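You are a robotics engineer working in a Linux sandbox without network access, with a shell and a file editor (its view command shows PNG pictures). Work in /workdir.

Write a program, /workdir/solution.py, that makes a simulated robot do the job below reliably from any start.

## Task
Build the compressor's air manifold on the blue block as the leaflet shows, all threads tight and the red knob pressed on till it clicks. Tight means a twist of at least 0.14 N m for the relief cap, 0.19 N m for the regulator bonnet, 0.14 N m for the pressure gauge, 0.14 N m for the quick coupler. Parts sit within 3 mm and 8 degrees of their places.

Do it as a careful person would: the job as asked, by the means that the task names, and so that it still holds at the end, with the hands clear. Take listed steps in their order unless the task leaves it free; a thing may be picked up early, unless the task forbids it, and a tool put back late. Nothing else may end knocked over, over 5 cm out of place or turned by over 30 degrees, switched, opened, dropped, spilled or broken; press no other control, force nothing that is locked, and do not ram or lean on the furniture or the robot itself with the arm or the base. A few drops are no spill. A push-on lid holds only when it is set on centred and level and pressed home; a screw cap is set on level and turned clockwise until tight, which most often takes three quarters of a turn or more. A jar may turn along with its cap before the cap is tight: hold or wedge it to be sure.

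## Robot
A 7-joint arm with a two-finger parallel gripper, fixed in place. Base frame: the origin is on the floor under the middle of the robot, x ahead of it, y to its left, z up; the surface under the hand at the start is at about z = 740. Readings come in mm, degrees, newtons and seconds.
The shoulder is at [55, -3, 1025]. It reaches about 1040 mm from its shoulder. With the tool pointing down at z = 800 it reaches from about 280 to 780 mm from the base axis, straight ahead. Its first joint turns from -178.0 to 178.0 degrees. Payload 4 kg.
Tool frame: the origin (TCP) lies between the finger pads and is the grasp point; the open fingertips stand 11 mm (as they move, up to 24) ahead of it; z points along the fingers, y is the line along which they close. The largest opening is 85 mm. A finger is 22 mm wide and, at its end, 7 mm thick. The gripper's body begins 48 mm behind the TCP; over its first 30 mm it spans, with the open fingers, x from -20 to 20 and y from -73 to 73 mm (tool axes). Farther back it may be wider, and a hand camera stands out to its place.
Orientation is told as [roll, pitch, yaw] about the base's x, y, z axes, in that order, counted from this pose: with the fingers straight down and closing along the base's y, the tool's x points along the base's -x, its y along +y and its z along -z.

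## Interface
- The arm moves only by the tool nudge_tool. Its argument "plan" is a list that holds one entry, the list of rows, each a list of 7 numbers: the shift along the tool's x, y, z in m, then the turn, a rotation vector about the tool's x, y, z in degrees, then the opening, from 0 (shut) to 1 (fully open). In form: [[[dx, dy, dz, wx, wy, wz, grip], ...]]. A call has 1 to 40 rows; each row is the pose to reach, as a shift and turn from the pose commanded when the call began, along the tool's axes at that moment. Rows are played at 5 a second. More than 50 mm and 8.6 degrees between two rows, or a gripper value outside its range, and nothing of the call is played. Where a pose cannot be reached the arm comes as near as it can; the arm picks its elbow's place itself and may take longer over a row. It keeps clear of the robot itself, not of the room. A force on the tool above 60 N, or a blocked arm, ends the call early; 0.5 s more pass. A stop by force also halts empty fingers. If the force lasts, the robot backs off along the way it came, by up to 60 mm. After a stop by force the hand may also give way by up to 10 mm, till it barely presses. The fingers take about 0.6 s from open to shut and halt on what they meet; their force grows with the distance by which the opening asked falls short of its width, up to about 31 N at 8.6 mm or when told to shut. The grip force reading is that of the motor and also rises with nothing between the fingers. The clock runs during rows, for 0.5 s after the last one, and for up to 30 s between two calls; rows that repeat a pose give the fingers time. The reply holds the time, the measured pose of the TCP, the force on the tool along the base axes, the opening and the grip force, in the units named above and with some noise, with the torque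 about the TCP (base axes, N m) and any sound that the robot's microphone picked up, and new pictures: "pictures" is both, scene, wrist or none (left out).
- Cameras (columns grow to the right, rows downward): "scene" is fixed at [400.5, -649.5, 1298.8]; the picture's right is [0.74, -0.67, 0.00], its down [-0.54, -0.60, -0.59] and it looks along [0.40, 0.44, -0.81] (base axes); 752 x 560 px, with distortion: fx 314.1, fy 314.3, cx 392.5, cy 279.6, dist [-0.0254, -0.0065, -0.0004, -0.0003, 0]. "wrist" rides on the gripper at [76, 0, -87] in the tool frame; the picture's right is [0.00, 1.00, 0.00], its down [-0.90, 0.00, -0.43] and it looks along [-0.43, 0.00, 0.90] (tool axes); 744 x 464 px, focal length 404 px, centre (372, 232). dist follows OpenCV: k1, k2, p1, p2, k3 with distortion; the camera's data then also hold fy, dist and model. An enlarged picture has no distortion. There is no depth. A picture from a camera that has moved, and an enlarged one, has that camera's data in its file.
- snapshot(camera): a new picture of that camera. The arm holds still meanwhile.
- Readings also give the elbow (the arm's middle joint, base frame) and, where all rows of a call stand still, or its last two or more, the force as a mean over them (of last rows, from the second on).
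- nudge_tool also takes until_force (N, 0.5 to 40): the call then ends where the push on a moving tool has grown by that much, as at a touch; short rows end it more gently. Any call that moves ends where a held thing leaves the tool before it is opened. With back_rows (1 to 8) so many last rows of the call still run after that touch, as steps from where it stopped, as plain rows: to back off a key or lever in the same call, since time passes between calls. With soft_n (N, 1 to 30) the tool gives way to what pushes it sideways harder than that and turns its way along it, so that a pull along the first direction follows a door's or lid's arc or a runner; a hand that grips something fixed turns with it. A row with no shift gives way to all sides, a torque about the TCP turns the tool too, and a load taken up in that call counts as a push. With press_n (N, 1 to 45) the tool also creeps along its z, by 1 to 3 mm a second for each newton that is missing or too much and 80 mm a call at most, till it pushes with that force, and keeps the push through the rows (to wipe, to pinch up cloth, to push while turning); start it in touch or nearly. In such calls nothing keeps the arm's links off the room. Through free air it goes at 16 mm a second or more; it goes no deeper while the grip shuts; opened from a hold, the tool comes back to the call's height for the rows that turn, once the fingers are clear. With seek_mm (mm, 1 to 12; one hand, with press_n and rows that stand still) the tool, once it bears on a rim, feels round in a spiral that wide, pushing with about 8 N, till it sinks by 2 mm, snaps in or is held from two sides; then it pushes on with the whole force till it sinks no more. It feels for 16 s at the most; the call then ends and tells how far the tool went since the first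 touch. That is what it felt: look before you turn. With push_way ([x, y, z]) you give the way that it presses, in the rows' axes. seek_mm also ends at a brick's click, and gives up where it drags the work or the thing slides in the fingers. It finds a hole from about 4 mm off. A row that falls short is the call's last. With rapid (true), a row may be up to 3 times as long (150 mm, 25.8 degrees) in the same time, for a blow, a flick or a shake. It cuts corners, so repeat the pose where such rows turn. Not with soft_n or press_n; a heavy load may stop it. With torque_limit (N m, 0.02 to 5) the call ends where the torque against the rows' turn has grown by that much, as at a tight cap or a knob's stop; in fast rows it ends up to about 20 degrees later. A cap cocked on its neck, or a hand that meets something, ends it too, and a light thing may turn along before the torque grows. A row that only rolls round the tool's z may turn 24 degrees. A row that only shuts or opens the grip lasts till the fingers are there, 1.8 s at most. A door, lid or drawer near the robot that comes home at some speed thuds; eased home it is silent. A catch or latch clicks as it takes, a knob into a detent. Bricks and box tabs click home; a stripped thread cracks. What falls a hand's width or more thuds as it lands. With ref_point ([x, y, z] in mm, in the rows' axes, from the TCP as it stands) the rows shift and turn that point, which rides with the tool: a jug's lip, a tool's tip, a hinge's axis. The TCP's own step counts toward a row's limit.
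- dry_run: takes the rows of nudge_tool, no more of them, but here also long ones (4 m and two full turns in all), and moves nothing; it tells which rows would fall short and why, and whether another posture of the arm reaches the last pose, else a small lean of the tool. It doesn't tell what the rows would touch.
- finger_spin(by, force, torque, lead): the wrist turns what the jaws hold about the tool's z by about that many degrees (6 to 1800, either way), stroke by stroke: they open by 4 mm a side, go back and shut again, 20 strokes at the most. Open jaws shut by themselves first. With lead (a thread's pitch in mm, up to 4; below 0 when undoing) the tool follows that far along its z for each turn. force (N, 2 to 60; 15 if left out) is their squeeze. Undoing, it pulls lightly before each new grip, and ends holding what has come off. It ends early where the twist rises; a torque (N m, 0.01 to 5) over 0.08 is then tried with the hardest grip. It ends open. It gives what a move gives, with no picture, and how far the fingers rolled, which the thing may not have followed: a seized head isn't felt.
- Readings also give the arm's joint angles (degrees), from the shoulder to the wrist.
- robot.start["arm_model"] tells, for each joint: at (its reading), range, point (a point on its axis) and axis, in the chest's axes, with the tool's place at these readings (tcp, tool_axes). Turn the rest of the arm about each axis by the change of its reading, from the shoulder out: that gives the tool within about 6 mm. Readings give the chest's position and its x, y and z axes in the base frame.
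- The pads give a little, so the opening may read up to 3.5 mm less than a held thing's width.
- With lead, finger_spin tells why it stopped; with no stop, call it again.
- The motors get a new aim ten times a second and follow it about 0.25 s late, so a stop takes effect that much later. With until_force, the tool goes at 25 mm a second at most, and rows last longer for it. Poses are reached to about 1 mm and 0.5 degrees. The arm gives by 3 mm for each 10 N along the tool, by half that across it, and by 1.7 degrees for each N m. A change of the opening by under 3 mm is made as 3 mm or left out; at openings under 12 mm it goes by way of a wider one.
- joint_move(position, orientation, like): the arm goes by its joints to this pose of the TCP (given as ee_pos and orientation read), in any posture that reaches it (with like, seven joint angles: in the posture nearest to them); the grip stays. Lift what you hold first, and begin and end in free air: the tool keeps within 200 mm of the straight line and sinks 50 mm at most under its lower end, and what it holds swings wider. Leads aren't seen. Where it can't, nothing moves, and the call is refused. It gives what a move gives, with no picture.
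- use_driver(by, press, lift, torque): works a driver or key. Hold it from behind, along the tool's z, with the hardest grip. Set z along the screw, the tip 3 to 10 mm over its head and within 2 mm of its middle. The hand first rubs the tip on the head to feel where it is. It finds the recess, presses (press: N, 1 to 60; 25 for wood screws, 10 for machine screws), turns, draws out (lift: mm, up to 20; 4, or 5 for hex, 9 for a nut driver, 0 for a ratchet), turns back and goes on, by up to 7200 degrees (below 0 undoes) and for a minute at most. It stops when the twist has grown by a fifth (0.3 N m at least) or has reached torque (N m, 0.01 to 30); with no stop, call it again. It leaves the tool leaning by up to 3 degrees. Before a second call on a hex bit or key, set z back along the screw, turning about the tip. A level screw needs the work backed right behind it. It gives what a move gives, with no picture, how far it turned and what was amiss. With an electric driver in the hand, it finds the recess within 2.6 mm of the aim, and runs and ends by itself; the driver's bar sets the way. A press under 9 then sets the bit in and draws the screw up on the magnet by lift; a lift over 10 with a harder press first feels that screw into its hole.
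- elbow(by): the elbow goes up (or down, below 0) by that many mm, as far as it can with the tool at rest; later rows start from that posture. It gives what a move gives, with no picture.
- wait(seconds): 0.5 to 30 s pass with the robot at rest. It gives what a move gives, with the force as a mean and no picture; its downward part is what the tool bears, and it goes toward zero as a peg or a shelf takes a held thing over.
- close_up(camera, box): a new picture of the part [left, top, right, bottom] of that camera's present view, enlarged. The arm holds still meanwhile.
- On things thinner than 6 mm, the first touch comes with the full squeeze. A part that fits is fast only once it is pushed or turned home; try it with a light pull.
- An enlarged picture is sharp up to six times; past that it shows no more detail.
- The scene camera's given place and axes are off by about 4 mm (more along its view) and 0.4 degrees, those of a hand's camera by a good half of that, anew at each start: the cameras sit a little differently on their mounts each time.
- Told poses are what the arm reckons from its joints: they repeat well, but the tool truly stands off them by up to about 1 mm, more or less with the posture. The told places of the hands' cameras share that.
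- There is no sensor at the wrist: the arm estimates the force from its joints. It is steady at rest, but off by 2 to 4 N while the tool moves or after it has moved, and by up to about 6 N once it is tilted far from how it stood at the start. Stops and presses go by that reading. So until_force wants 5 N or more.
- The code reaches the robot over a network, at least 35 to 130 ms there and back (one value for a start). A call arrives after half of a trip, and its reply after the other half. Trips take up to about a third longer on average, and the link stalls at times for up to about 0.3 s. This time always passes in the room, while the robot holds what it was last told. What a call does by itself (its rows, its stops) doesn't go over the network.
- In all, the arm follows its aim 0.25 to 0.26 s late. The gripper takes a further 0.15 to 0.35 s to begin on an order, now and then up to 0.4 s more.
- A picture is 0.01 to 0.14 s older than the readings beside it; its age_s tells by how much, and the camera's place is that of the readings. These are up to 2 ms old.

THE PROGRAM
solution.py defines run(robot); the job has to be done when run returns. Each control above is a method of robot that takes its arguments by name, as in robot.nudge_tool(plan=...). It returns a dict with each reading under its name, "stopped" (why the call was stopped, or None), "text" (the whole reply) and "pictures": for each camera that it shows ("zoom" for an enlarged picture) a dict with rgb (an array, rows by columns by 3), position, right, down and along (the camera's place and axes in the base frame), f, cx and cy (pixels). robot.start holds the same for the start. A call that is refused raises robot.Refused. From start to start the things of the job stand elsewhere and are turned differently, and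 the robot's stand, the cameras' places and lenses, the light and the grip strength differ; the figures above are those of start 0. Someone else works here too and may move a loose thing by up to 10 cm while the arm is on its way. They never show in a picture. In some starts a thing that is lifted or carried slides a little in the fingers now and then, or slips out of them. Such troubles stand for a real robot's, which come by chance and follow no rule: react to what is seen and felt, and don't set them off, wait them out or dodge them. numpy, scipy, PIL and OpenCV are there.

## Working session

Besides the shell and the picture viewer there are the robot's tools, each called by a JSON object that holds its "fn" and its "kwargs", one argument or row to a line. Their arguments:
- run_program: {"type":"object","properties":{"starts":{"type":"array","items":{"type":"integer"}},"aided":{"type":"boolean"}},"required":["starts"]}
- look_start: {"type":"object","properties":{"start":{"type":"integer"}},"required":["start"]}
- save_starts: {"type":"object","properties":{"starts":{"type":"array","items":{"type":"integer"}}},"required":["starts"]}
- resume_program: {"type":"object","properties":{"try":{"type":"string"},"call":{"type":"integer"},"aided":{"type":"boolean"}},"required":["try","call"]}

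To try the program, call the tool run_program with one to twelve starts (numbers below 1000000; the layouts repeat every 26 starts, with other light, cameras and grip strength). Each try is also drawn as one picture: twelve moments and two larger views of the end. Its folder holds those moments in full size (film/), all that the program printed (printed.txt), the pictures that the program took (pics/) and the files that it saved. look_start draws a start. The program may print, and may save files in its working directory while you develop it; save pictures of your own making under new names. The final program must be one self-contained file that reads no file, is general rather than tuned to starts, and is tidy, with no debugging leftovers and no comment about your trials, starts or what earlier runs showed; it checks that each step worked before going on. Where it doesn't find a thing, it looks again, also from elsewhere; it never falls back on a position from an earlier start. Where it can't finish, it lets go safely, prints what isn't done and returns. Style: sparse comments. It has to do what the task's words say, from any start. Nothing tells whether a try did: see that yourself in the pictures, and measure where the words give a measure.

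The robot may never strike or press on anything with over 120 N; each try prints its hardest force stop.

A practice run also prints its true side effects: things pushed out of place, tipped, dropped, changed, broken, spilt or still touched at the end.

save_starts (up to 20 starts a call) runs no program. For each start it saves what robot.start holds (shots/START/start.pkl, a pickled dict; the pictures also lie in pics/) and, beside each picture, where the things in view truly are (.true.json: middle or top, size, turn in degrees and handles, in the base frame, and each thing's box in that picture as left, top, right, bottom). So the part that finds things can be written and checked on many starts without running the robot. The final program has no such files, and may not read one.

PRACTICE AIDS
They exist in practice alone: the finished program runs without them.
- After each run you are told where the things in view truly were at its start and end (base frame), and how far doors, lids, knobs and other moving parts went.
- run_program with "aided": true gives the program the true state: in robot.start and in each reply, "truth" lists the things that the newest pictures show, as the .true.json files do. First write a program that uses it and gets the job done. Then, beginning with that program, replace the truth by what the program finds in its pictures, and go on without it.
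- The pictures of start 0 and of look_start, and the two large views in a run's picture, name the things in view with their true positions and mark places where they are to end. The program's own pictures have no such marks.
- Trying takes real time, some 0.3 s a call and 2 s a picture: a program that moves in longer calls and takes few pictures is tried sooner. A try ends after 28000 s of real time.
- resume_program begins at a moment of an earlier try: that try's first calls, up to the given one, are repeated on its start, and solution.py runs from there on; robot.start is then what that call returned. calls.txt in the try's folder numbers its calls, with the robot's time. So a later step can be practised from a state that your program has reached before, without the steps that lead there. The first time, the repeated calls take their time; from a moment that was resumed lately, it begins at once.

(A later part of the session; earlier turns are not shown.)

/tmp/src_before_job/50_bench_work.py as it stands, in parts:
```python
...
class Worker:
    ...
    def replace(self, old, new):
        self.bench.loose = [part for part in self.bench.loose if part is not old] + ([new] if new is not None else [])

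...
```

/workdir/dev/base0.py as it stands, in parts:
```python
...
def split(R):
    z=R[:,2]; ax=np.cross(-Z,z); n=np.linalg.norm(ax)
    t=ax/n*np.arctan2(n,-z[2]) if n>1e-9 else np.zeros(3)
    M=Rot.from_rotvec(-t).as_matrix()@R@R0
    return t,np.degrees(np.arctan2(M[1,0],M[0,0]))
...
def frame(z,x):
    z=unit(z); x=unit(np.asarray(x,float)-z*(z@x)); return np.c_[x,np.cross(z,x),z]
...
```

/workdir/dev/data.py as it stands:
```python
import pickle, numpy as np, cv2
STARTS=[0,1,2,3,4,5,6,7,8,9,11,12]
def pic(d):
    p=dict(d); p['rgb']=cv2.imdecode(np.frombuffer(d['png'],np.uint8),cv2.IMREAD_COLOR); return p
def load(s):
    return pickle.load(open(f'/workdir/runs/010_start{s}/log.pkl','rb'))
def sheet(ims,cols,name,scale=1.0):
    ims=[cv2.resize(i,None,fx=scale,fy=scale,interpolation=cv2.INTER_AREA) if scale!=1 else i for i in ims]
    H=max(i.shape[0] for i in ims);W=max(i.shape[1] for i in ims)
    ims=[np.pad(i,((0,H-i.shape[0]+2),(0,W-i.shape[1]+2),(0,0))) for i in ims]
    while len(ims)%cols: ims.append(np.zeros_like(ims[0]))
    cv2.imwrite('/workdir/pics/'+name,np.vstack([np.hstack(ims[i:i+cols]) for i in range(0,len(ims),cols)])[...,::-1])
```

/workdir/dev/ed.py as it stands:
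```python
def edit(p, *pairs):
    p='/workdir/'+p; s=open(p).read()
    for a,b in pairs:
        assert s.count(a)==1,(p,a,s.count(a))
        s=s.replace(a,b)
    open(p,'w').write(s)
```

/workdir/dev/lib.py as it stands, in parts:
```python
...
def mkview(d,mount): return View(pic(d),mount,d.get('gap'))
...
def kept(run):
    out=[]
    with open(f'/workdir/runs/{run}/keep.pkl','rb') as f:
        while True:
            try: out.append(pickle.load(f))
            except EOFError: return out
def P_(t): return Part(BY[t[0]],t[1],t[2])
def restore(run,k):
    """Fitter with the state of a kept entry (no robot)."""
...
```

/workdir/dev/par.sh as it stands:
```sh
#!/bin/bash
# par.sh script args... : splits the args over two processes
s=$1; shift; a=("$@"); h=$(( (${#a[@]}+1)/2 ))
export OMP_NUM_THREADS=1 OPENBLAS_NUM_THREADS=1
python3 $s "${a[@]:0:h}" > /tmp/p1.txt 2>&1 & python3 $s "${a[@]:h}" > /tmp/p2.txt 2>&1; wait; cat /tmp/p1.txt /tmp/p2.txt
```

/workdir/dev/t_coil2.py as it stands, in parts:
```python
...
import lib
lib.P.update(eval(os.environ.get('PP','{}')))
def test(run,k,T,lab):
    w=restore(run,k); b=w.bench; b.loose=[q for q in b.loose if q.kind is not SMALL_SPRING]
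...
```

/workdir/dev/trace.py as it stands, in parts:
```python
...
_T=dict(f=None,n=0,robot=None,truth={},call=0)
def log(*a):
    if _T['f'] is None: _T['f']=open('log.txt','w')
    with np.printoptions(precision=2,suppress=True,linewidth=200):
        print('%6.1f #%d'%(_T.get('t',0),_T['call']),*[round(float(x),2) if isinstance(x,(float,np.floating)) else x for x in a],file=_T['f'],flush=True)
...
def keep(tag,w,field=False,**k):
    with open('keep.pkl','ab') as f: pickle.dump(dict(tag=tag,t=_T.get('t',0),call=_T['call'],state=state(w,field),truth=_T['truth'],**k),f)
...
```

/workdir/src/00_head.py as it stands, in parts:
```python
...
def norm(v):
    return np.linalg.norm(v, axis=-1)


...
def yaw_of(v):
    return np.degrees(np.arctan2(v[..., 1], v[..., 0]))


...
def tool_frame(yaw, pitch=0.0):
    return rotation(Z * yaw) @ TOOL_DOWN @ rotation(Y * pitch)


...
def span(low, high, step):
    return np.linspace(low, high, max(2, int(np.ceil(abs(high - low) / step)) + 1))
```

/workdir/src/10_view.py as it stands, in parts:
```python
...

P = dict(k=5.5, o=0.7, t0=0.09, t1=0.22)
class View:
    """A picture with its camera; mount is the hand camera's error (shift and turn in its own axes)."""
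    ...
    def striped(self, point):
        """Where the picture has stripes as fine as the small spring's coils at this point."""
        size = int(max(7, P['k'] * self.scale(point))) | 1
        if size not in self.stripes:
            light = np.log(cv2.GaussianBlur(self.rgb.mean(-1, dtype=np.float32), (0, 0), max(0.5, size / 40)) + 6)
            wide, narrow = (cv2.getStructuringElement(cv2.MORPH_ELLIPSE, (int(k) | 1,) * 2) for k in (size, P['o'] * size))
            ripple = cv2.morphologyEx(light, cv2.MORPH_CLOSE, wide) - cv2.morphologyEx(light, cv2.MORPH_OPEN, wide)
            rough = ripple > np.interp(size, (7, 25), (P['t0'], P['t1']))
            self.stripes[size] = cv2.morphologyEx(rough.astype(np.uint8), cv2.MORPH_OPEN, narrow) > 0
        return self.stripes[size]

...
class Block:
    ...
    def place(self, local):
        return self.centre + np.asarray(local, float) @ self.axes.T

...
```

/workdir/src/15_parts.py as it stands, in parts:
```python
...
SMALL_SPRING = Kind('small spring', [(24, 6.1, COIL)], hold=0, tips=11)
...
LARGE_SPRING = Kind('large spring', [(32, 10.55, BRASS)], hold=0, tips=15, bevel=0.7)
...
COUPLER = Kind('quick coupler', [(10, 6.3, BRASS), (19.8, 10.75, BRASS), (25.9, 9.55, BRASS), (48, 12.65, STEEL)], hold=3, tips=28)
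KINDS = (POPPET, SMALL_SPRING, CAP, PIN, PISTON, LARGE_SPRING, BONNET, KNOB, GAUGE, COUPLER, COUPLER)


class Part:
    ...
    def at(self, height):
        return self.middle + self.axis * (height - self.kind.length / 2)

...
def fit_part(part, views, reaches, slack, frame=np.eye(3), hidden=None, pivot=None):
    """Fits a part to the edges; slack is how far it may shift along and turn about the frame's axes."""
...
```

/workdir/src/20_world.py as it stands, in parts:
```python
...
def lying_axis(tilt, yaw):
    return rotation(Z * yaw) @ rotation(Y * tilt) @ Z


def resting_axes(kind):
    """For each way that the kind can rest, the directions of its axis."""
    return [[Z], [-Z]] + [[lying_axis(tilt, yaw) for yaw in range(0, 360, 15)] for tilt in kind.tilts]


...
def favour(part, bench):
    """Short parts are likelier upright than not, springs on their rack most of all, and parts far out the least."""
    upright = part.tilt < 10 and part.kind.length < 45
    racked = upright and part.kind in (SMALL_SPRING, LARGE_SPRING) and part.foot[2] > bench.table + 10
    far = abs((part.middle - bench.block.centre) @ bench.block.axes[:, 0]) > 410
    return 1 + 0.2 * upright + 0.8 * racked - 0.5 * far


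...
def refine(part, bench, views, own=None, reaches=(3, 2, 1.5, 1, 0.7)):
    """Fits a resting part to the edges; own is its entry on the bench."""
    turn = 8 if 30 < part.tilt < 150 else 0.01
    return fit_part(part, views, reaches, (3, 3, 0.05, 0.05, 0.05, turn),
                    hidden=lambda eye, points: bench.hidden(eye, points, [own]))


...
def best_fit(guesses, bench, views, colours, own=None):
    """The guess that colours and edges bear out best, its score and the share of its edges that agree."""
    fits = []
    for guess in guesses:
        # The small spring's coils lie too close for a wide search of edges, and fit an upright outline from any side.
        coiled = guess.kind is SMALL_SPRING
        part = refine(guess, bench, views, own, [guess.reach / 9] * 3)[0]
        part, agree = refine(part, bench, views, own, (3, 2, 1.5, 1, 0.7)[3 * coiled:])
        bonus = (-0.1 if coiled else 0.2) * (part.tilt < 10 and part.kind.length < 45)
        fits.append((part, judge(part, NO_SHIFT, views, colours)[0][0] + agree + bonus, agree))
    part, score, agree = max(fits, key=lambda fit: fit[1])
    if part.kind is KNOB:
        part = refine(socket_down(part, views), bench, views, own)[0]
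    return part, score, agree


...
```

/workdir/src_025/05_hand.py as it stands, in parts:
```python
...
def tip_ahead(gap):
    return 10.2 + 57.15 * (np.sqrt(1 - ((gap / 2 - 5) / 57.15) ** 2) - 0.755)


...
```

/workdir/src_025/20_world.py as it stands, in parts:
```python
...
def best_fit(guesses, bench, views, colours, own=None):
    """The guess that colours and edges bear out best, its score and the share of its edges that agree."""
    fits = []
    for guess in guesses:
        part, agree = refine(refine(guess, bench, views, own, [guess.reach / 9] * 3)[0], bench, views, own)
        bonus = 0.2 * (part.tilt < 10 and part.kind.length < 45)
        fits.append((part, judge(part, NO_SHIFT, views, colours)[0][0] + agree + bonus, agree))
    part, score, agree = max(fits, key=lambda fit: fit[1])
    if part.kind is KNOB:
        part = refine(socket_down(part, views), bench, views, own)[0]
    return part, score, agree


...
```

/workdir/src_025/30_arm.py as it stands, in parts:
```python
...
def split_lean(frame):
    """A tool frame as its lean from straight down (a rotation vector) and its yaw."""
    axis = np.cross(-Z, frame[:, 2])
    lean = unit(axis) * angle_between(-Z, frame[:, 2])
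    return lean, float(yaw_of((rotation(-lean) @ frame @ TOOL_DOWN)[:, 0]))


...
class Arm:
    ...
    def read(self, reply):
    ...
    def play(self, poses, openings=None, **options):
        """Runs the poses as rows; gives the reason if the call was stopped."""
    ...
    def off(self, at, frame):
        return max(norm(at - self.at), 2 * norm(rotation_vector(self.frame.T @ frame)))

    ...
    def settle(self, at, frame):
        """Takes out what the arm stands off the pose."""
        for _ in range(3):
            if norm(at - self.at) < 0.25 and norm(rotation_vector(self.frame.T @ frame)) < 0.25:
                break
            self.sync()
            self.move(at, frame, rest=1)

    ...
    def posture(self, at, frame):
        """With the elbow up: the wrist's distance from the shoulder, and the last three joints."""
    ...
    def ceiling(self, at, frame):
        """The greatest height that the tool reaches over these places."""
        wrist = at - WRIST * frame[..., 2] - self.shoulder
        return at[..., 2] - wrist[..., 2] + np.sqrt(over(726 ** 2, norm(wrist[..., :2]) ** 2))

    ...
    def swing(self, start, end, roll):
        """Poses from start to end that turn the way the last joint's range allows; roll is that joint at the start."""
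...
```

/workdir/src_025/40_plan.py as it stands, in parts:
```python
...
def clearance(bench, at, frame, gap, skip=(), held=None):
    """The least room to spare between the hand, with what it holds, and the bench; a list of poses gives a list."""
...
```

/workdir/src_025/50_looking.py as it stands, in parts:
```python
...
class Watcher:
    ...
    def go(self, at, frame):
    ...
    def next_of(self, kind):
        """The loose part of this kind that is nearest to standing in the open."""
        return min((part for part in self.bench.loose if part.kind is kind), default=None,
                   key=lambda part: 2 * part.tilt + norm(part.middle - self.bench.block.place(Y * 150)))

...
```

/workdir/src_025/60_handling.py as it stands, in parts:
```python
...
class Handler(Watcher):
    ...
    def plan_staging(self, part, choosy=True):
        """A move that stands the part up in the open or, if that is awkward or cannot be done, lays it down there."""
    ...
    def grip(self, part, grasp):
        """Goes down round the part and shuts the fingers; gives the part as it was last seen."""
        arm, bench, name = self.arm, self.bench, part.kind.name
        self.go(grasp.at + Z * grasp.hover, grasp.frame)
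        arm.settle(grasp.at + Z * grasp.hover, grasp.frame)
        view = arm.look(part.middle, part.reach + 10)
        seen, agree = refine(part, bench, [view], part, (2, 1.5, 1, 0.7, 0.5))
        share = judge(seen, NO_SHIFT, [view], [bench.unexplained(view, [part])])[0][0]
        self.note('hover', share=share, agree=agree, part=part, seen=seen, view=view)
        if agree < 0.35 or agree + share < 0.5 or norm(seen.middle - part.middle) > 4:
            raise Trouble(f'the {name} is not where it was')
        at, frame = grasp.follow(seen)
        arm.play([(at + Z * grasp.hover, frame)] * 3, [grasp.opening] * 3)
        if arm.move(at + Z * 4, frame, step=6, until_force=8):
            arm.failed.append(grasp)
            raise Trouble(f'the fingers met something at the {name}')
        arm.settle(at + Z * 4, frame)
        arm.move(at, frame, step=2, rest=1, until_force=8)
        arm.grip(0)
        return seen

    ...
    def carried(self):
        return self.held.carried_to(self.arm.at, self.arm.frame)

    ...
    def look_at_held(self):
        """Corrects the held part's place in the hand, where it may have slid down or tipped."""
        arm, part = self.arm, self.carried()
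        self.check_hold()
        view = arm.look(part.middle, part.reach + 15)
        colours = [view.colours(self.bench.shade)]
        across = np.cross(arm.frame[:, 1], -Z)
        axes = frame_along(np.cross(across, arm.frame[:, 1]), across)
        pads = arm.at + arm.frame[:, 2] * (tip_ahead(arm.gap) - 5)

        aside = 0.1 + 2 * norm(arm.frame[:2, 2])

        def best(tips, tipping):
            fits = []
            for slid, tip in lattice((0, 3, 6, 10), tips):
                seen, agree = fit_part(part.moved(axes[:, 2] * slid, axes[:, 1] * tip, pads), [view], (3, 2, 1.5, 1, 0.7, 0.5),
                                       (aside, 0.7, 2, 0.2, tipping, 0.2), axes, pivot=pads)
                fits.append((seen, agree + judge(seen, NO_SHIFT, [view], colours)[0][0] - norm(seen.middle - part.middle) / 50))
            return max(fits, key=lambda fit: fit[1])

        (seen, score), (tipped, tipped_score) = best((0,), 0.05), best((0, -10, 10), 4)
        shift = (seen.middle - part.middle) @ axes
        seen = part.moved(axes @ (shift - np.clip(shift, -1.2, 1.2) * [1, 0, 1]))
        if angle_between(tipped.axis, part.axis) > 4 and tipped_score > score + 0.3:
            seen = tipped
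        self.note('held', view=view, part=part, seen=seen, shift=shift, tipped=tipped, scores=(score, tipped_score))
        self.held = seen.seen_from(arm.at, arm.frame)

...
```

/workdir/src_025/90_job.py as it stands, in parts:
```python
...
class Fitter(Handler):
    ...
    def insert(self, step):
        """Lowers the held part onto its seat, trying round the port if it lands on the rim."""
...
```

```bash
cd /workdir && python3 - <<'EOF'
import sys; sys.path.insert(0,'dev')
from ed import edit
edit('src/20_world.py',('''        # The small spring's coils lie too close for a wide search of edges, and fit an upright outline from any side.
        coiled = guess.kind is SMALL_SPRING
        part = refine(guess, bench, views, own, [guess.reach / 9] * 3)[0]
        part, agree = refine(part, bench, views, own, (3, 2, 1.5, 1, 0.7)[3 * coiled:])
        bonus = (-0.1 if coiled else 0.2) * (part.tilt < 10 and part.kind.length < 45)
''','''        part, agree = refine(refine(guess, bench, views, own, [guess.reach / 9] * 3)[0], bench, views, own)
        # The small spring's coils give edges that fit an upright outline however it lies.
        bonus = (-0.1 if part.kind is SMALL_SPRING else 0.2) * (part.tilt < 10 and part.kind.length < 45)
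'''),
('''    return [[Z], [-Z]] + [[lying_axis(tilt, yaw) for yaw in range(0, 360, 15)] for tilt in kind.tilts]''',
'''    ends = [[Z]] if kind in SPRINGS else [[Z], [-Z]]
    return ends + [[lying_axis(tilt, yaw) for yaw in range(0, 360, 15)] for tilt in kind.tilts]'''),
("part.kind in (SMALL_SPRING, LARGE_SPRING) and","part.kind in SPRINGS and"))
edit('src/15_parts.py',("GAUGE, COUPLER, COUPLER)\n","GAUGE, COUPLER, COUPLER)\nSPRINGS = (SMALL_SPRING, LARGE_SPRING)\n"))
edit('src/10_view.py',("P = dict(k=5.5, o=0.7, t0=0.09, t1=0.22)\n",""),("P['k']","5.5"),("P['o']","0.7"),("(P['t0'], P['t1'])","(0.09, 0.22)"))
s=open('dev/t_coil2.py').read().replace("lib.P.update(eval(os.environ.get('PP','{}')))\n",""); open('dev/t_coil2.py','w').write(s)
EOF
dev/par.sh dev/t_coil3.py 025_start20 025_start19 025_start70 025_start65 025_start96 023_start13 023_start14 023_start16 2>&1 | sort
python3 - <<'EOF'
import sys,glob,os; sys.path.insert(0,'/workdir/dev')
from lib import *
# lying large springs in any stored run
for run in sorted(os.listdir('/workdir/runs')):
    if not os.path.exists(f'/workdir/runs/{run}/keep.pkl') or run<'019': continue
    o=[(k['call'],round(float(P_(k['found']).tilt))) for k in kept(run) if k['tag']=='recognise' and k.get('found') and k['found'][0]=='large spring' and 20<P_(k['found']).tilt<160]
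    if o: print(run,o)
EOF
```

```text
start13 #60(1) t0 1.36/0.78 [up 1.36 ly 1.03] d0.4 | #62(2) t0 1.61/0.83 [up 1.61 ly 1.00] d0.0 | hover 0.69/0.93 | held 0.91 | port 0.70 0.62 0.47 0.36
start14 #61(1) t0 1.45/0.87 [up 1.45 ly 0.75] d0.1 | #65(2) t0 1.57/0.89 [up 1.57 ly 0.87] d0.4 | hover 0.39/0.84 | held 0.84 | #93(1) t0 1.47/0.76 [up 1.47 ly 1.24] d0.4 | hover 0.87/0.82 | held 0.84 | port 0.72 0.64 0.54 0.43
start16 #62(1) t0 1.67/0.91 [up 1.67 ly 1.03] d0.0 | #65(2) t0 1.61/0.86 [up 1.61 ly 0.99] d0.0 | hover 0.85/0.95 | held 0.76 | port 0.62 0.64 0.57 0.48
start19 #63(1) t0 1.78/0.95 [up 1.78 ly 1.26] d0.0 | hover 0.73/0.91 | held 0.89 | #90(1) t0 1.60/0.81 [up 1.60 ly 1.12] d0.1 | hover 0.87/0.96 | held 0.78 | port 0.66 0.66 0.57 0.46 | port 0.34 0.34 0.27 0.23
start20 #61(1) t0 1.66/0.95 [up 1.66 ly 1.23] d0.0 | hover 0.64/0.87 | held 0.93 | #87(1) t0 1.56/0.84 [up 1.56 ly 1.03] d0.7 | hover 0.79/0.77 | #114(1) t90 1.27/0.51 [up 0.75 ly 1.27] d0.1 | #116(2) t90 1.37/0.56 [up 0.83 ly 1.37] d7.7 | #123(1) t90 -0.12/0.22 [up 0.00 ly -0.12] d3.2 | #178(1) t90 1.63/0.73 [up 1.13 ly 1.63] d0.1 | #180(2) t90 1.55/0.66 [up 0.99 ly 1.55] d0.0 | hover 0.84/0.66 | held 0.84 | #208(1) t90 1.28/0.51 [up 1.17 ly 1.28] d6.3 | #210(2) t90 1.40/0.58 [up 0.99 ly 1.40] d6.6 | hover 0.33/0.54 | #227(1) t90 1.40/0.60 [up 0.82 ly 1.40] d2.3 | #229(2) t90 1.17/0.49 [up 1.05 ly 1.17] d6.5 | hover 0.48/0.51 | #249(1) t90 1.56/0.67 [up 0.84 ly 1.56] d2.3 | #251(2) t90 1.53/0.65 [up 0.96 ly 1.53] d1.2 | hover 0.82/0.70 | held 0.80 | #277(1) t90 1.69/0.79 [up 1.34 ly 1.69] d0.0 | #280(2) t90 1.50/0.65 [up 0.94 ly 1.50] d0.2 | hover 0.93/0.86 | held 0.89 | #307(1) t0 1.55/0.77 [up 1.55 ly 1.06] d0.9 | hover 0.82/0.87 | held 0.84 | port 0.74 0.68 0.58 0.45
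start65 #65(1) t0 1.34/0.80 [up 1.34 ly 0.88] d0.0 | #67(2) t0 1.54/0.85 [up 1.54 ly 0.95] d0.0 | hover 0.73/0.92 | held 0.86 | port 0.68 0.69 0.63 0.49
start70 #65(1) t0 1.20/0.88 [up 1.20 ly 0.71] d0.0 | hover 0.82/0.97 | held 0.81 | port 0.65 0.54 0.45 0.34
start96 #62(1) t0 1.37/0.97 [up 1.37 ly 0.72] d0.0 | hover 0.78/0.96 | held 0.86 | port 0.60 0.55 0.42 0.32 | port -0.19 -0.18 -0.17 -0.19
```

```bash
cd /workdir && grep -E "survey|sight|held|insert|=====|hover" runs/025_start45/log.txt | cut -c1-190 | head -90; for d in runs/025_start*; do echo $d $(grep survey $d/log.txt | cut -c18-150); done
```

```text
  43.1 #28 survey [605.95  66.49 777.34] 90.03 [-0.06 -2.17 -0.7   0.18  0.07 -0.37] 11 leaflet True
  43.1 #28 ===== relief poppet
  85.5 #37   hover share 0.83 agree 0.93 [-0.29  0.2   0.  ] 
  98.4 #47   sight [-0.11  0.2   0.  ] 0.89
  98.4 #48   held  [0.   0.49 0.43] tip 0.0 [1.5  1.51]  gap 12.4
 109.4 #56 insert relief poppet shift [0. 0.] off [-0.29 -0.12 -0.  ] foot 0.0 [-0.3  1.5  1. ]
 112.4 #59 ===== small spring
 127.2 #69   hover share 0.5 agree 0.89 [-0.53  0.05  0.  ] 
 142.8 #79   held  [-0.05  0.03 -0.18] tip 11.11 [1.15 1.19]  gap 12.4
 163.6 #96   hover share 0.7 agree 0.96 [-0.08 -0.25  0.  ] 
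 179.8 #109   sight [-0.05 -0.23  0.  ] 0.85
 179.8 #110   held  [-0.   -0.06  0.07] tip 9.91 [0.98 1.13]  gap 12.4
 190.8 #117 insert small spring shift [0. 0.] off [ 0.71  0.33 -0.6 ] foot -0.6 [-1.1  1.4  4.7]
 193.6 #120 ===== relief cap
 209.7 #130   hover share 0.88 agree 0.91 [0.33 0.36 0.  ] 
 224.6 #140   held  [ 1.94 -0.35 -0.59] tip 0.54 [1.38 1.35]  gap 23.6
 247.9 #157   hover share 0.87 agree 0.98 [0.5  0.02 0.  ] 
 269.1 #171   sight [-0.08 -0.15  0.  ] 0.81
 269.1 #172   held  [-0.01  0.16 -2.63] tip 9.09 [1.32 1.33]  gap 27.6
 284.4 #180 insert relief cap shift [0. 0.] off [ 0.28 -0.2   4.73] foot 4.73 [-0.9  1.9  1.1]
 285.6 #182   held  [-0.01 -0.24 -2.43] tip 2.75 [1.34 1.5 ]  gap 27.2
 294.3 #189 insert relief cap shift [1.1 0. ] off [ 0.62 -0.68  6.46] foot 6.46 [-2.4 -1.8  1.1]
 295.5 #191   held  [-0.    0.02 -1.65] tip 2.83 [1.3  1.49]  gap 27.2
 305.3 #198 insert relief cap shift [-1.1  0. ] off [-1.27  0.94  2.71] foot 2.71 [0.8 2.7 0.5]
 306.5 #200   held  [-0.01 -0.08  1.5 ] tip 5.24 [1.5  1.63]  gap 26.8
 315.4 #207 insert relief cap shift [0.  1.1] off [-1.22  0.97  2.3 ] foot 2.31 [-1.4  1.2  0.4]
 421.9 #250 ===== valve pin
 437.9 #261   hover share 0.84 agree 0.93 [-0.56 -0.06  0.  ] 
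 455.3 #274   sight [ 0.06  0.08 -0.  ] 0.95
 455.3 #275   held  [-0.01  0.49  0.13] tip 0.32 [1.66 1.64]  gap 16.8
 463.0 #280 insert valve pin shift [0. 0.] off [-0.03 -0.06 -0.4 ] foot -0.4 [0.9 0.6 1.1]
 465.8 #283 ===== regulator piston
 477.8 #292   hover share 0.73 agree 0.97 [0.13 0.62 0.  ] 
 492.1 #302   held  [-0.06  0.78 -0.72] tip 0.37 [0.99 1.01]  gap 36.0
 512.7 #319   hover share 0.37 agree 0.98 [-0.12  0.08 -0.  ] 
 529.6 #332   sight [-0.09  0.42 -0.  ] 0.91
 529.6 #333   held  [-0.01  0.68  0.78] tip 2.58 [1.09 1.09]  gap 35.6
 539.2 #338 insert regulator piston shift [0. 0.] off [0.31 0.39 0.1 ] foot 0.1 [-0.7  0.1  4. ]
 542.2 #341 ===== large spring
 552.7 #350   hover share 0.85 agree 0.88 [-0.32  0.18 -0.  ] 
 569.0 #363   sight [-0.1  -0.13  0.  ] 0.89
 569.0 #364   held  [-0.    0.39 -0.59] tip 2.96 [1.04 1.38]  gap 20.4
 580.1 #371 insert large spring shift [0. 0.] off [ 0.32  0.25 -0.4 ] foot -0.39 [-1.4 -0.1  3.7]
 583.3 #374 ===== regulator bonnet
 596.5 #383   hover share 0.71 agree 0.7 [0.08 0.33 0.  ] 
 611.9 #393   held  [-0.    0.5  -1.97] tip 1.08 [1.52 1.48]  gap 32.0
 638.1 #411   hover share 0.67 agree 0.86 [-0.31  0.28  0.01] 
 654.5 #421   held  [ 0.65 -0.04 -2.55] tip 0.81 [1.32 1.33]  gap 51.2
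 682.8 #440   hover share 0.76 agree 0.76 [-0.19  0.5   0.  ] 
 697.6 #451   sight [-0.02 -0.03 -0.  ] 0.96
 697.6 #452   held  [-0.03 -0.13  0.06] tip 1.11 [1.42 1.5 ]  gap 31.6
 715.4 #460 insert regulator bonnet shift [0. 0.] off [-0.57  0.66 -0.05] foot -0.05 [-1.6  0.9  3.2]
 797.7 #495 ===== regulator knob
 810.7 #505   hover share 0.97 agree 0.87 [-0.38  0.22  0.  ] 
 825.7 #516   sight [-0.06  0.01  0.  ] 1.0
 825.7 #517   held  [-0.01  0.6   0.69] tip 2.09 [1.56 1.78]  gap 37.2
 837.3 #524 insert regulator knob shift [0. 0.] off [-0.25  0.12 -1.3 ] foot -1.3 [-0.5  0.8  4.7]
 852.3 #532 ===== pressure gauge
 868.5 #542   hover share 0.7 agree 0.68 [-0.65  0.31 -0.  ] 
 883.7 #552   held  [ 0.13 -0.23  1.52] tip 1.53 [1.48 1.5 ]  gap 41.2
 905.1 #569   hover share 0.63 agree 0.72 [ 0.46 -0.61 -0.  ] 
 919.9 #580   sight [0.1  0.38 0.  ] 0.96
 919.9 #581   held  [-0.01 -0.17 -0.55] tip 3.64 [1.46 1.59]  gap 42.0
 930.7 #588 insert pressure gauge shift [0. 0.] off [ 0.12 -0.14 -0.21] foot -0.21 [2.3 0.  2.7]
1057.8 #639 ===== quick coupler
1069.6 #648   hover share 0.43 agree 0.88 [ 0.47 -0.36  0.  ] 
1085.3 #658   held  [ 1.52 -0.47 -0.66] tip 0.69 [1.16 1.17]  gap 24.8
1110.3 #676   hover share 0.38 agree 0.87 [ 0.4  -0.24  0.  ] 
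1130.2 #690   sight [-0.23 -0.21  0.  ] 0.93
1130.2 #691   held SLID [-0.02  0.03 -3.86] tip 1.34 [0.84 0.79]  gap 24.0
1139.9 #698 insert quick coupler shift [0. 0.] off [ 0.13 -0.28  6.66] foot 6.66 [0.2 1.1 0.6]
1141.1 #700   held  [-0.01  0.18 -0.33] tip 0.08 [1.   0.95]  gap 24.0
1150.2 #707 insert quick coupler shift [1.1 0. ] off [ 1.38 -0.09  6.96] foot 6.96 [-0.2  1.2  3.3]
1151.4 #709   held  [-0.01  0.08  0.74] tip 0.84 [0.94 0.97]  gap 24.0
1160.6 #716 insert quick coupler shift [-1.1  0. ] off [-1.25  1.85  2.46] foot 2.46 [0.5 4.3 1.9]
1263.9 #759 ===== quick coupler
1276.7 #769   hover share 0.81 agree 0.88 [0.07 0.23 0.  ] 
1293.3 #780   held  [-0.41  0.43 -0.87] tip 0.64 [1.15 1.17]  gap 24.8
1317.0 #798   hover share 0.37 agree 0.91 [0.06 0.28 0.  ] 
1337.2 #812   sight [-0.21 -0.19  0.  ] 0.94
1337.2 #813   held  [-0.01 -0.01 -2.18] tip 1.51 [0.88 0.87]  gap 24.8
1347.0 #820 insert quick coupler shift [0. 0.] off [ 0.93 -0.15  4.6 ] foot 4.6 [0.1 0.4 1.2]
1348.2 #822   held SLID [-0.02 -0.01 -3.21] tip 1.35 [0.87 0.82]  gap 24.8
1355.0 #827 insert quick coupler shift [1.1 0. ] off [ 1.33 -0.16  6.7 ] foot 6.7 [1.1 1.5 0.1]
1356.2 #829   held  [-0.    0.28 -0.74] tip 0.73 [0.92 0.97]  gap 24.8
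1365.7 #836 insert quick coupler shift [-1.1  0. ] off [-0.92  1.76  2.5 ] foot 2.51 [1.5 3.4 1.1]
runs/025_start19 [605.4 66.54 777.23] 89.91 [-1.09 0.37 0.44 -0.1 -0.07 -0.11] 11 leaflet True
runs/025_start20 [605.51 68.45 776.87] 90.02 [ 0.71 1.64 3.59 -0.15 -0. 0.13] 11 leaflet True
runs/025_start21 [ 603.86 -181.64 777.12] 89.98 [-1.47 -2.43 0.42 -0.11 0.2 -0.15] 11 leaflet True
runs/025_start22 [ 604.81 -182.46 777.15] 89.92 [-0.23 -0.5 1.21 -0.16 0.08 0.02] 11 leaflet True
runs/025_start45 [605.95 66.49 777.34] 90.03 [-0.06 -2.17 -0.7 0.18 0.07 -0.37] 11 leaflet True
runs/025_start46 [605.56 68.78 777.5 ] 90.03 [ 0.02 -0.56 1.22 -0.15 0.07 0.16] 11 leaflet True
runs/025_start47 [ 605.46 -183.28 776.33] 89.94 [ 0.54 -1.83 2.62 -0.01 0.01 -0.21] 11 leaflet True
runs/025_start48 [ 604.37 -183.08 776.67] 90.11 [ 2.24 -2.9 -3.82 -0.24 0.09 0.21] 11 leaflet True
runs/025_start54 [605.4 -34.38 776.95] 89.85 [-1.74 -2.15 1.84 -0.15 0.02 -0.04] 11 leaflet True
runs/025_start65 [ 604.1 -131.55 777.62] 89.94 [-0.85 1.96 0.74 -0.03 -0.28 0.07] 11 leaflet True
runs/025_start70 [ 604.76 -131.99 776.91] 89.93 [-1.44 1.87 2.98 0.08 0.24 -0.33] 11 leaflet True
runs/025_start96 [ 605.06 -131.44 777.03] 89.99 [-0.28 -1.66 -1.43 -0.11 0.14 -0.11] 11 leaflet True
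```

```bash
cd /workdir && cat > dev/t_ins.py <<'EOF'
import sys,time,os; sys.path.insert(0,'/workdir/dev')
from lib import *
# per insertion: first held shift (x,y,z), tries, final offset in the tool frame
for run in sys.argv[1:]:
    K=kept(run); out=[]; cur=None
    for i,k in enumerate(K):
        if k['tag']=='sight': cur=dict(n=0,held=None)
        elif k['tag']=='held' and cur and cur['held'] is None:
            S=k['state']; p=P_(k['part']); v=mkview(k['view'],S['mount']); fr=S['frame']
            # free fits: x only, z only, both
            r=[]
            for sl in ((3,.7,.01,.01,.01,.01),(3,.7,3,.01,.01,.01)):
                s,a=fit_part(p,[v],(3,2,1.5,1,.7,.5),sl,fr); r.append(((s.middle-p.middle)@fr,a))
            cur['held']=r; cur['kind']=p.kind.name.split()[1][:4]; cur['at0']=S['at']
        elif k['tag']=='insert' and cur:
            cur['n']+=1; cur['off']=(k['state']['at']-k['at'])@k['state']['frame']
            nxt=K[i+1] if i+1<len(K) else None
            if not(nxt and nxt['tag']=='held'):
                (a,aa),(b,ba)=cur['held']
                print(run[4:],'%-4s n%d off[%5.1f %5.1f %5.1f] xonly[%5.1f %5.1f] %.2f  both[%5.1f %5.1f %5.1f] %.2f'%(cur['kind'],cur['n'],*cur['off'],a[0],a[1],aa,*b,ba)); cur=None
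EOF
dev/par.sh dev/t_ins.py $(ls runs | grep -E "^02[35]") > /tmp/ins.txt; grep start45 /tmp/ins.txt; echo; grep -v " n1 " /tmp/ins.txt | grep -v start45; wc -l /tmp/ins.txt
```

```text
start45 popp n1 off[ -0.2  -0.2  -0.0] xonly[  0.3   0.5] 0.82  both[  0.3   0.5   0.0] 0.82
start45 spri n1 off[  0.3   0.7   0.6] xonly[ -0.2  -0.0] 0.74  both[ -0.2  -0.0  -0.1] 0.72
start45 cap  n4 off[  1.5  -0.1  -2.3] xonly[ -2.0  -0.4] 0.77  both[ -2.3  -0.4   0.3] 0.78
start45 pin  n1 off[ -0.0   0.1   0.4] xonly[  0.0   0.5] 0.90  both[  0.3   0.5  -0.4] 0.91
start45 pist n1 off[  0.4   0.2  -0.1] xonly[  0.7   0.7] 0.82  both[ -0.1   0.7   0.8] 0.87
start45 spri n1 off[  0.3   0.3   0.4] xonly[ -1.0   0.2] 0.61  both[ -0.7   0.5  -0.0] 0.76
start45 bonn n1 off[  0.9   0.0   0.0] xonly[ -0.1  -0.1] 0.73  both[ -0.2  -0.1   0.2] 0.74
start45 knob n1 off[ -0.0  -0.3   1.3] xonly[  0.5   0.9] 0.72  both[  0.5   0.9  -0.0] 0.73
start45 gaug n1 off[  0.2   0.1   0.2] xonly[ -0.5  -0.1] 0.86  both[ -0.4  -0.1  -0.1] 0.85
start45 coup n3 off[  2.2  -0.2  -2.5] xonly[ -2.4   0.2] 0.85  both[ -2.0   0.2  -0.6] 0.80
start45 coup n3 off[  2.0  -0.1  -2.5] xonly[ -2.1   0.3] 0.85  both[ -1.8   0.3  -0.4] 0.85

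start15 popp n3 off[ -0.1   0.7   0.4] xonly[ -0.5  -0.4] 0.57  both[ -0.6  -0.4   0.1] 0.57
start15 gaug n3 off[ -1.2   0.4   0.1] xonly[  0.6  -0.5] 0.74  both[ -0.0  -0.4   0.8] 0.75
start20 spri n2 off[  0.4  -0.7  -0.2] xonly[  0.4  -0.4] 0.57  both[  0.4  -0.4  -0.1] 0.58
start47 spri n3 off[ -0.6  -0.7  -0.3] xonly[ -0.6   0.3] 0.53  both[ -0.4   0.3  -0.2] 0.53
222 /tmp/ins.txt
```

```bash
cd /workdir && python3 - <<'EOF'
import re,numpy as np,collections
D=collections.defaultdict(list)
for l in open('/tmp/ins.txt'):
    w=l.split(); n=[float(x) for x in re.findall(r'-?\d+\.\d+',l)]
    D[w[1]].append((w[0],int(w[2][1:]),n))
for k,v in D.items():
    a=np.array([x[2] for x in v])
    print(k,len(v),'offx %.2f±%.2f offy %.2f±%.2f| both x %.2f±%.2f y %.2f±%.2f z %.2f±%.2f'%(a[:,0].mean(),a[:,0].std(),a[:,1].mean(),a[:,1].std(),a[:,6].mean(),a[:,6].std(),a[:,7].mean(),a[:,7].std(),a[:,8].mean(),a[:,8].std()),'corr x %.2f y %.2f'%(np.corrcoef(a[:,0],a[:,6])[0,1],np.corrcoef(a[:,1],a[:,7])[0,1]))
EOF
awk '{print}' /tmp/ins.txt | python3 -c "
import sys,re
for l in sys.stdin:
    n=[float(x) for x in re.findall(r'-?\d+\.\d+',l)]
    if abs(n[6])>0.9 or abs(n[0])>1.0 or abs(n[8])>1.5: print(l,end='')"
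```

```text
popp 24 offx 0.04±0.31 offy 0.12±0.36| both x -0.35±0.27 y -0.04±0.38 z 0.00±0.17 corr x -0.25 y -0.55
spri 42 offx 0.15±0.45 offy 0.04±0.48| both x -0.09±0.42 y -0.06±0.30 z 0.05±0.41 corr x 0.20 y -0.25
cap 23 offx -0.01±0.69 offy -0.10±0.31| both x -0.12±0.88 y -0.14±0.50 z -0.04±0.33 corr x -0.90 y -0.51
pin 19 offx 0.02±0.30 offy 0.09±0.27| both x 0.33±0.42 y 0.02±0.64 z -0.07±1.04 corr x -0.13 y 0.24
pist 19 offx 0.30±0.31 offy 0.08±0.46| both x -0.48±0.36 y -0.17±0.68 z 0.79±0.65 corr x -0.33 y 0.12
bonn 19 offx 0.63±0.83 offy 0.02±0.25| both x 0.01±0.90 y -0.08±0.63 z -0.07±0.37 corr x -0.91 y -0.36
knob 19 offx -0.09±0.26 offy 0.10±0.26| both x 0.04±0.59 y -0.17±0.68 z 0.06±0.65 corr x 0.08 y -0.41
gaug 19 offx 0.15±0.51 offy 0.07±0.34| both x -0.65±0.57 y 0.08±0.42 z 0.26±0.59 corr x 0.08 y -0.62
coup 38 offx 0.15±0.84 offy 0.03±0.37| both x 0.14±1.00 y -0.02±0.32 z -0.13±0.49 corr x -0.93 y -0.80
start13 spri n1 off[  1.4   0.2   0.5] xonly[  0.1  -0.1] 0.93  both[  0.2  -0.1  -0.2] 0.96
start14 cap  n1 off[  1.0  -0.9  -0.6] xonly[ -1.7   0.3] 0.73  both[ -1.6   0.3  -0.1] 0.71
start14 bonn n1 off[  1.3  -0.1   0.1] xonly[ -0.8   0.8] 0.81  both[ -0.8   0.8   0.0] 0.82
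start14 gaug n1 off[  0.0  -0.1   0.3] xonly[ -0.8  -0.3] 0.75  both[ -1.1  -0.2   0.5] 0.74
start15 cap  n1 off[  0.9  -0.5  -0.7] xonly[ -1.6   0.6] 0.82  both[ -1.4   0.6  -0.3] 0.82
start15 gaug n3 off[ -1.2   0.4   0.1] xonly[  0.6  -0.5] 0.74  both[ -0.0  -0.4   0.8] 0.75
start16 pin  n1 off[  0.2  -0.4   3.8] xonly[  2.3  -0.3] 0.70  both[  0.9  -0.3   2.7] 0.89
start16 coup n1 off[ -0.4  -0.1   0.0] xonly[  0.7  -0.4] 0.90  both[  1.0  -0.4  -0.5] 0.87
start16 coup n1 off[ -0.9   0.4   0.9] xonly[  1.3  -0.1] 0.79  both[  1.2  -0.1   0.1] 0.80
start17 bonn n1 off[  1.2   0.2   0.2] xonly[ -0.3   0.7] 0.77  both[ -0.3   0.7   0.0] 0.77
start17 gaug n1 off[  0.4   0.1   0.0] xonly[ -0.9  -0.0] 0.76  both[ -1.2   0.3   0.5] 0.72
start40 pist n1 off[  0.4  -0.1   0.7] xonly[ -0.8  -0.4] 0.90  both[ -1.0  -0.4   0.3] 0.91
start41 pist n1 off[  0.9   0.2  -1.8] xonly[ -1.3  -0.5] 0.48  both[ -0.4  -0.5   3.2] 0.85
start41 gaug n1 off[  0.7  -0.1   0.0] xonly[ -0.8   0.1] 0.83  both[ -1.1   0.1   0.4] 0.78
start42 bonn n1 off[  2.5   0.1  -0.6] xonly[ -2.3  -0.2] 0.81  both[ -2.2  -0.2  -0.4] 0.78
start42 coup n1 off[  1.8   0.0  -0.8] xonly[ -2.3  -0.1] 0.80  both[ -1.8  -0.1  -0.8] 0.80
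start19 coup n1 off[  1.7   0.1  -1.1] xonly[ -2.0  -0.0] 0.80  both[ -1.8  -0.0  -0.3] 0.77
start19 coup n1 off[  0.8  -0.4  -0.1] xonly[ -1.2  -0.1] 0.77  both[ -1.1  -0.1  -0.1] 0.75
start20 pin  n1 off[  0.1   0.2   5.2] xonly[  3.4  -0.1] 0.76  both[  1.3   0.2   3.0] 0.96
start20 bonn n1 off[  1.2  -0.3   0.2] xonly[ -0.9   0.7] 0.77  both[ -0.7   0.7  -0.4] 0.75
start20 knob n1 off[ -0.4  -0.1   1.4] xonly[  0.3  -0.0] 0.70  both[  1.1  -0.2  -0.8] 0.71
start20 coup n1 off[ -0.6  -0.4   0.0] xonly[  0.8   0.3] 0.82  both[  1.0   0.3  -0.3] 0.80
start21 bonn n1 off[ -1.0   0.4   0.4] xonly[  1.3  -0.7] 0.84  both[  1.5  -0.8  -0.4] 0.82
start21 coup n1 off[ -0.7   0.5  -0.4] xonly[  0.9  -0.3] 0.80  both[  1.0  -0.4  -0.0] 0.84
start22 bonn n1 off[ -0.2   0.4   1.0] xonly[  1.0  -0.5] 0.83  both[  1.1  -0.5  -0.2] 0.82
start45 cap  n4 off[  1.5  -0.1  -2.3] xonly[ -2.0  -0.4] 0.77  both[ -2.3  -0.4   0.3] 0.78
start45 coup n3 off[  2.2  -0.2  -2.5] xonly[ -2.4   0.2] 0.85  both[ -2.0   0.2  -0.6] 0.80
start45 coup n3 off[  2.0  -0.1  -2.5] xonly[ -2.1   0.3] 0.85  both[ -1.8   0.3  -0.4] 0.85
start47 bonn n1 off[  2.1   0.1  -0.1] xonly[ -1.3   0.6] 0.76  both[ -1.2   0.6  -0.1] 0.75
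start47 knob n1 off[ -0.2   0.3   1.1] xonly[  0.3   0.8] 0.65  both[ -1.2   0.7   1.3] 0.80
start47 gaug n1 off[ -0.7   0.1   0.3] xonly[  0.4   0.3] 0.79  both[ -2.0   0.4   1.9] 0.64
start48 pist n1 off[  1.0  -0.3   0.2] xonly[ -0.1  -0.4] 0.83  both[ -1.0  -0.4   0.8] 0.87
start54 coup n1 off[ -0.1   0.4  -0.5] xonly[  2.0  -0.1] 0.70  both[  1.0  -0.2   2.0] 0.84
start65 cap  n1 off[ -1.4   0.0   1.8] xonly[  1.5  -0.3] 0.78  both[  1.2  -0.4   0.6] 0.85
start65 gaug n1 off[  1.0   0.7   0.3] xonly[ -1.4  -0.4] 0.79  both[ -1.4  -0.4  -0.0] 0.78
start65 coup n1 off[ -0.9   0.7   0.5] xonly[  1.4  -0.4] 0.76  both[  1.1  -0.4   0.5] 0.78
start70 coup n1 off[ -1.1  -0.3   0.6] xonly[  2.4   0.0] 0.84  both[  2.7   0.0  -0.7] 0.86
start96 coup n1 off[ -1.4  -0.1   0.7] xonly[  2.0  -0.1] 0.77  both[  1.6  -0.1   0.5] 0.80
```

```bash
cd /workdir && python3 - <<'EOF'
import sys; sys.path.insert(0,'dev')
from ed import edit
edit('src/60_handling.py',('''        pads = arm.at + arm.frame[:, 2] * (tip_ahead(arm.gap) - 5)

        aside = 0.1 + 2 * norm(arm.frame[:2, 2])
''','''        pads = arm.at + arm.frame[:, 2] * (tip_ahead(arm.gap) - 5)
        # Only a tall part shows enough of itself to tell a shift along the pads from one down them.
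        aside, doubt = (2.0, 0.3) if part.kind.length > 45 else (0.1 + 2 * norm(arm.frame[:2, 2]), 1.2)
'''),
("np.clip(shift, -1.2, 1.2) * [1, 0, 1]))","np.clip(shift, (-doubt, 0, -1.2), (doubt, 0, 1.2))))"))
EOF
grep -n -B8 -A14 "no clear way" runs/025_start96/log.txt | cut -c1-200 | head -60; grep -n -B6 -A8 "LOST" runs/025_start21/log.txt | cut -c1-200
```

```text
216-1178.5 #719   twist 0.06
217-1179.4 #720   twist 0.07
218-1180.3 #721   twist 0.03
219-1181.3 #722   twist 0.2
220-1182.2 #723   twist 0.3
221-1185.1 #725 ===== quick coupler
222-1192.9 #729   recognise quick coupler 1.6 0.79
223-1192.9 #730 inspect quick coupler  moved [-0.1 -0.5 -0. ]
224:1192.9 #730 TROUBLE no clear way for the arm
225-1197.7 #732 ===== quick coupler
226-1201.2 #735   recognise quick coupler 1.61 0.81
227-1201.2 #736 inspect quick coupler  moved [ 0.1 -0.  -0. ]
228:1201.2 #736 TROUBLE no clear way for the arm
229-1206.2 #738 ===== quick coupler
230-1207.6 #740   recognise quick coupler 1.61 0.81
231-1207.6 #741 inspect quick coupler  moved [0.3 0.4 0. ]
232-1216.5 #746   hover share 0.74 agree 0.81 [-0.25 -0.18  0.  ] 
233-1226.7 #754 pick quick coupler cost 10.52 lean 46 slant 135 w 25.3 gap 24.4 grip 32.9 J [-48.  72.  -3.  44. -49.  44.  97.]
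234-1233.6 #757   held  [ 0.57 -0.14 -0.45] tip 2.14 [1.65 1.65]  gap 24.4
235-1247.5 #767   recognise quick coupler 1.26 0.67
236-1250.2 #769   recognise quick coupler 1.4 0.73
237-1250.2 #770 inspect quick coupler  moved [ 0.7 -0.3 -0. ]
238-1257.7 #775   hover share 0.13 agree 0.81 [-0.62 -0.65  0.  ] 
239-1267.9 #783 pick quick coupler cost 4.59 lean 37 slant 52 w 25.3 gap 24.0 grip 32.7 J [ 27.  46.  24. 116.  38.  34.  46.]
240-1271.2 #785   held  [ 2.33 -0.18 -0.74] tip 2.07 [1.18 1.05]  gap 24.0
241-1287.0 #796   recognise quick coupler 1.24 0.87
242-1289.7 #798   recognise quick coupler 1.19 0.78
64- 374.1 #225 inspect valve pin  moved [ 0.  -0.7  0. ]
65- 380.2 #230   hover share 0.59 agree 0.92 [ 0.05 -0.5   0.  ] 
66- 389.3 #237 TROUBLE the grip on the valve pin is wrong
67- 392.3 #239 ===== valve pin
68- 397.3 #242   recognise valve pin -0.8 0.0
69- 397.3 #243   STOCK gone [] new [('valve pin', '')] missing []
70: 397.3 #243 inspect valve pin LOST
71- 401.7 #246   recognise valve pin 1.46 0.66
72- 404.3 #248   recognise valve pin 1.32 0.54
73- 404.3 #249 inspect valve pin  moved [ 1.5 -0.1  0. ]
74- 414.1 #255   hover share 0.79 agree 0.66 [-0.75  0.24  0.  ] 
75- 424.1 #263 pick valve pin cost 2.92 lean 0 slant 90 w 16.9 gap 16.7 grip 23.4 J [ 31.  64.  31.  53. -30.  70. -41.]
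76- 429.8 #266   held SLID [-0.   -0.5   2.19] tip 9.61 [1.01 1.42]  gap 16.7
77- 443.6 #276   recognise valve pin 1.58 0.83
78- 443.6 #277 inspect valve pin  moved [-2.7  2.8 -0. ]
--
228-1195.9 #728 inspect quick coupler  moved [-0.1 -0.   0. ]
229-1203.8 #733   hover share 0.71 agree 0.85 [-0.13 -0.09  0.  ] 
230-1214.4 #741 pick quick coupler cost 8.12 lean 36 slant 90 w 48.0 gap 47.9 grip 23.9 J [-19.  71.  32.  46. -16.  35. -26.]
231-1219.2 #743   held  [-0.01 -0.89 -0.5 ] tip 0.01 [1.55 1.55]  gap 47.9
232-1233.1 #753   recognise quick coupler -0.54 0.07
233-1233.1 #754   STOCK gone [] new [('quick coupler', '')] missing []
234:1233.1 #754 inspect quick coupler LOST
235-1234.6 #756   recognise quick coupler 1.61 0.9
236-1234.6 #757 inspect quick coupler  moved [-0.4 -0.1 -0. ]
237-1243.7 #763   hover share 0.18 agree 0.9 [ 0.11 -0.42  0.  ] 
238-1254.1 #771 pick quick coupler cost 4.72 lean 37 slant 53 w 25.3 gap 24.7 grip 23.6 J [ 10.  45.  10. 111.  53.  39.  41.]
239-1257.5 #773   held  [ 1.51 -0.1  -0.52] tip 1.31 [1.08 1.11]  gap 24.7
240-1274.1 #784   recognise quick coupler 1.18 0.81
241-1276.8 #786   recognise quick coupler 1.36 0.92
242-1276.8 #787 inspect quick coupler  moved [-1.   2.9 -0. ]
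```

```bash
cd /workdir && cat > dev/t_route.py <<'EOF'
import sys; sys.path.insert(0,'/workdir/dev')
from lib import *
import lib
run='025_start96'; k=[x for x in kept(run) if x['tag']=='trouble' and x['call']==730][0]
w=restore(run,k); b,arm=w.bench,w.arm
part=w.next_of(COUPLER); print(part.middle,part.axis,(part.middle-b.block.centre)@b.block.axes)
g=w.plan_staging(part)[0]; at,frame=g.at+Z*g.hover,g.frame
print('from',arm.aim,split_lean(arm.aim_frame),arm.joints,'\nto',at,split_lean(frame),arm.posture(at,frame),clearance(b,at,frame,85),clearance(b,at,frame,g.opening))
home = b.block.place([0, 120, 0])
for detour, rise in product(([], [(home, tool_frame(yaw_of(home - arm.shoulder) + 180))]), (0, 25, 50, 90, 140, 200, 280)):
        level = max(arm.aim[2], at[2], b.table + 40 + rise)
        stops = [(spot * [1, 1, 0] + Z * level, turned) for spot, turned in [(arm.aim, arm.aim_frame), *detour, (at, frame)]]
        across, roll = [], arm.joints[6]
        for start, end in zip(stops, stops[1:]):
            across += arm.swing(start, end, roll)
            roll = arm.posture(*end)[3]
        ats, frames = (np.array(column) for column in zip(stops[0], *across))
        ats[:, 2] = np.minimum(ats[:, 2], np.maximum(arm.ceiling(ats, frames), min(arm.aim[2], at[2])))
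        stretch, _, bend, _ = arm.posture(ats, frames)
        spare=clearance(b,ats,frames,85)
        print(len(detour),rise,len(ats),'stretch %.0f-%.0f bend %.0f-%.0f spare %.1f at %d'%(stretch.min(),stretch.max(),bend.min(),bend.max(),spare.min(),spare.argmin()))
EOF
python3 dev/t_route.py
```

```text
[ 748.38431237 -487.09630933  753.67356634] [9.68685683e-01 2.48290246e-01 2.70849261e-05] [-355.62369455 -143.40772876  -23.35182435]
from [ 658.4 -487.5  888.7] (array([ -0.17029148, -48.2004014 ,   0.        ]), -179.9341967303978) [-69.   60.7 -36.1  66.7 -16.7  29.6  70.3] 
to [ 753.4449799  -477.93361446  809.60749719] (array([-15.12189138, -19.67539734,   0.        ]), -162.96427006326624) (array(715.42744905), np.float64(1.793707742260622), np.float64(55.08351932128298), np.float64(50.37047166778205)) -6.5 9.203527014120422
0 0 7 stretch 614-726 bend 39-66 spare -6.5 at 6
0 25 7 stretch 614-726 bend 39-66 spare -6.5 at 6
0 50 7 stretch 614-726 bend 39-66 spare -6.5 at 6
0 90 7 stretch 614-726 bend 39-66 spare -6.5 at 6
0 140 7 stretch 618-726 bend 42-66 spare -6.5 at 6
0 200 7 stretch 631-726 bend 48-71 spare -6.5 at 6
0 280 7 stretch 656-726 bend 56-74 spare -6.5 at 6
1 0 20 stretch 477-726 bend 35-66 spare -6.5 at 19
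1 25 20 stretch 477-726 bend 35-66 spare -6.5 at 19
1 50 20 stretch 477-726 bend 35-66 spare -6.5 at 19
1 90 20 stretch 477-726 bend 35-66 spare -6.5 at 19
1 140 20 stretch 490-726 bend 39-66 spare -6.5 at 19
1 200 20 stretch 518-726 bend 46-76 spare -6.5 at 19
1 280 20 stretch 563-726 bend 56-85 spare -6.5 at 19
```

```bash
cd /workdir && python3 - <<'EOF'
import sys; sys.path.insert(0,'dev')
from ed import edit
edit('src/60_handling.py',('''        self.go(grasp.at + Z * grasp.hover, grasp.frame)
        arm.settle(grasp.at + Z * grasp.hover, grasp.frame)
''','''        above = grasp.at + Z * grasp.hover
        if clearance(bench, above + span(0, 60, 20)[:, None] * Z, grasp.frame, 85, [part]).min() < 3:
            arm.grip(grasp.opening)
        self.go(above, grasp.frame)
        arm.settle(above, grasp.frame)
'''))
EOF
cat > dev/inject.py <<'EOF'

_follow=Arm.follow
_I=dict(rng=None,seen=set())
def follow(self,poses,step=48.0,**o):
    w=_T['w']
    if _I['rng'] is None: _I['rng']=np.random.default_rng(int(abs(w.robot.start['pictures']['scene']['position'][0])*1000))
    rng=_I['rng']
    if w.held is not None and len(poses)>4 and not o and w.held.kind not in _I['seen']:
        kind=w.held.kind
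        if rng.random()<(1 if kind in SPRINGS else 0.35):
            _I['seen'].add(kind)
            n=int(rng.integers(2,len(poses)*0.75+1))
            _follow(self,poses[:n],step); c=w.carried().middle
            self.grip(min(85,self.gap+12)); self.play([(self.aim,self.aim_frame)]*4,[0]*4)
            log('DROP',kind.name,((c-w.bench.block.centre)@w.bench.block.axes).round(),'gap',self.gap)
            return 'dropped'
    return _follow(self,poses,step,**o)
Arm.follow=follow
EOF
./build.sh dev/trace.py dev/inject.py
```

```text
2070 solution.py
```

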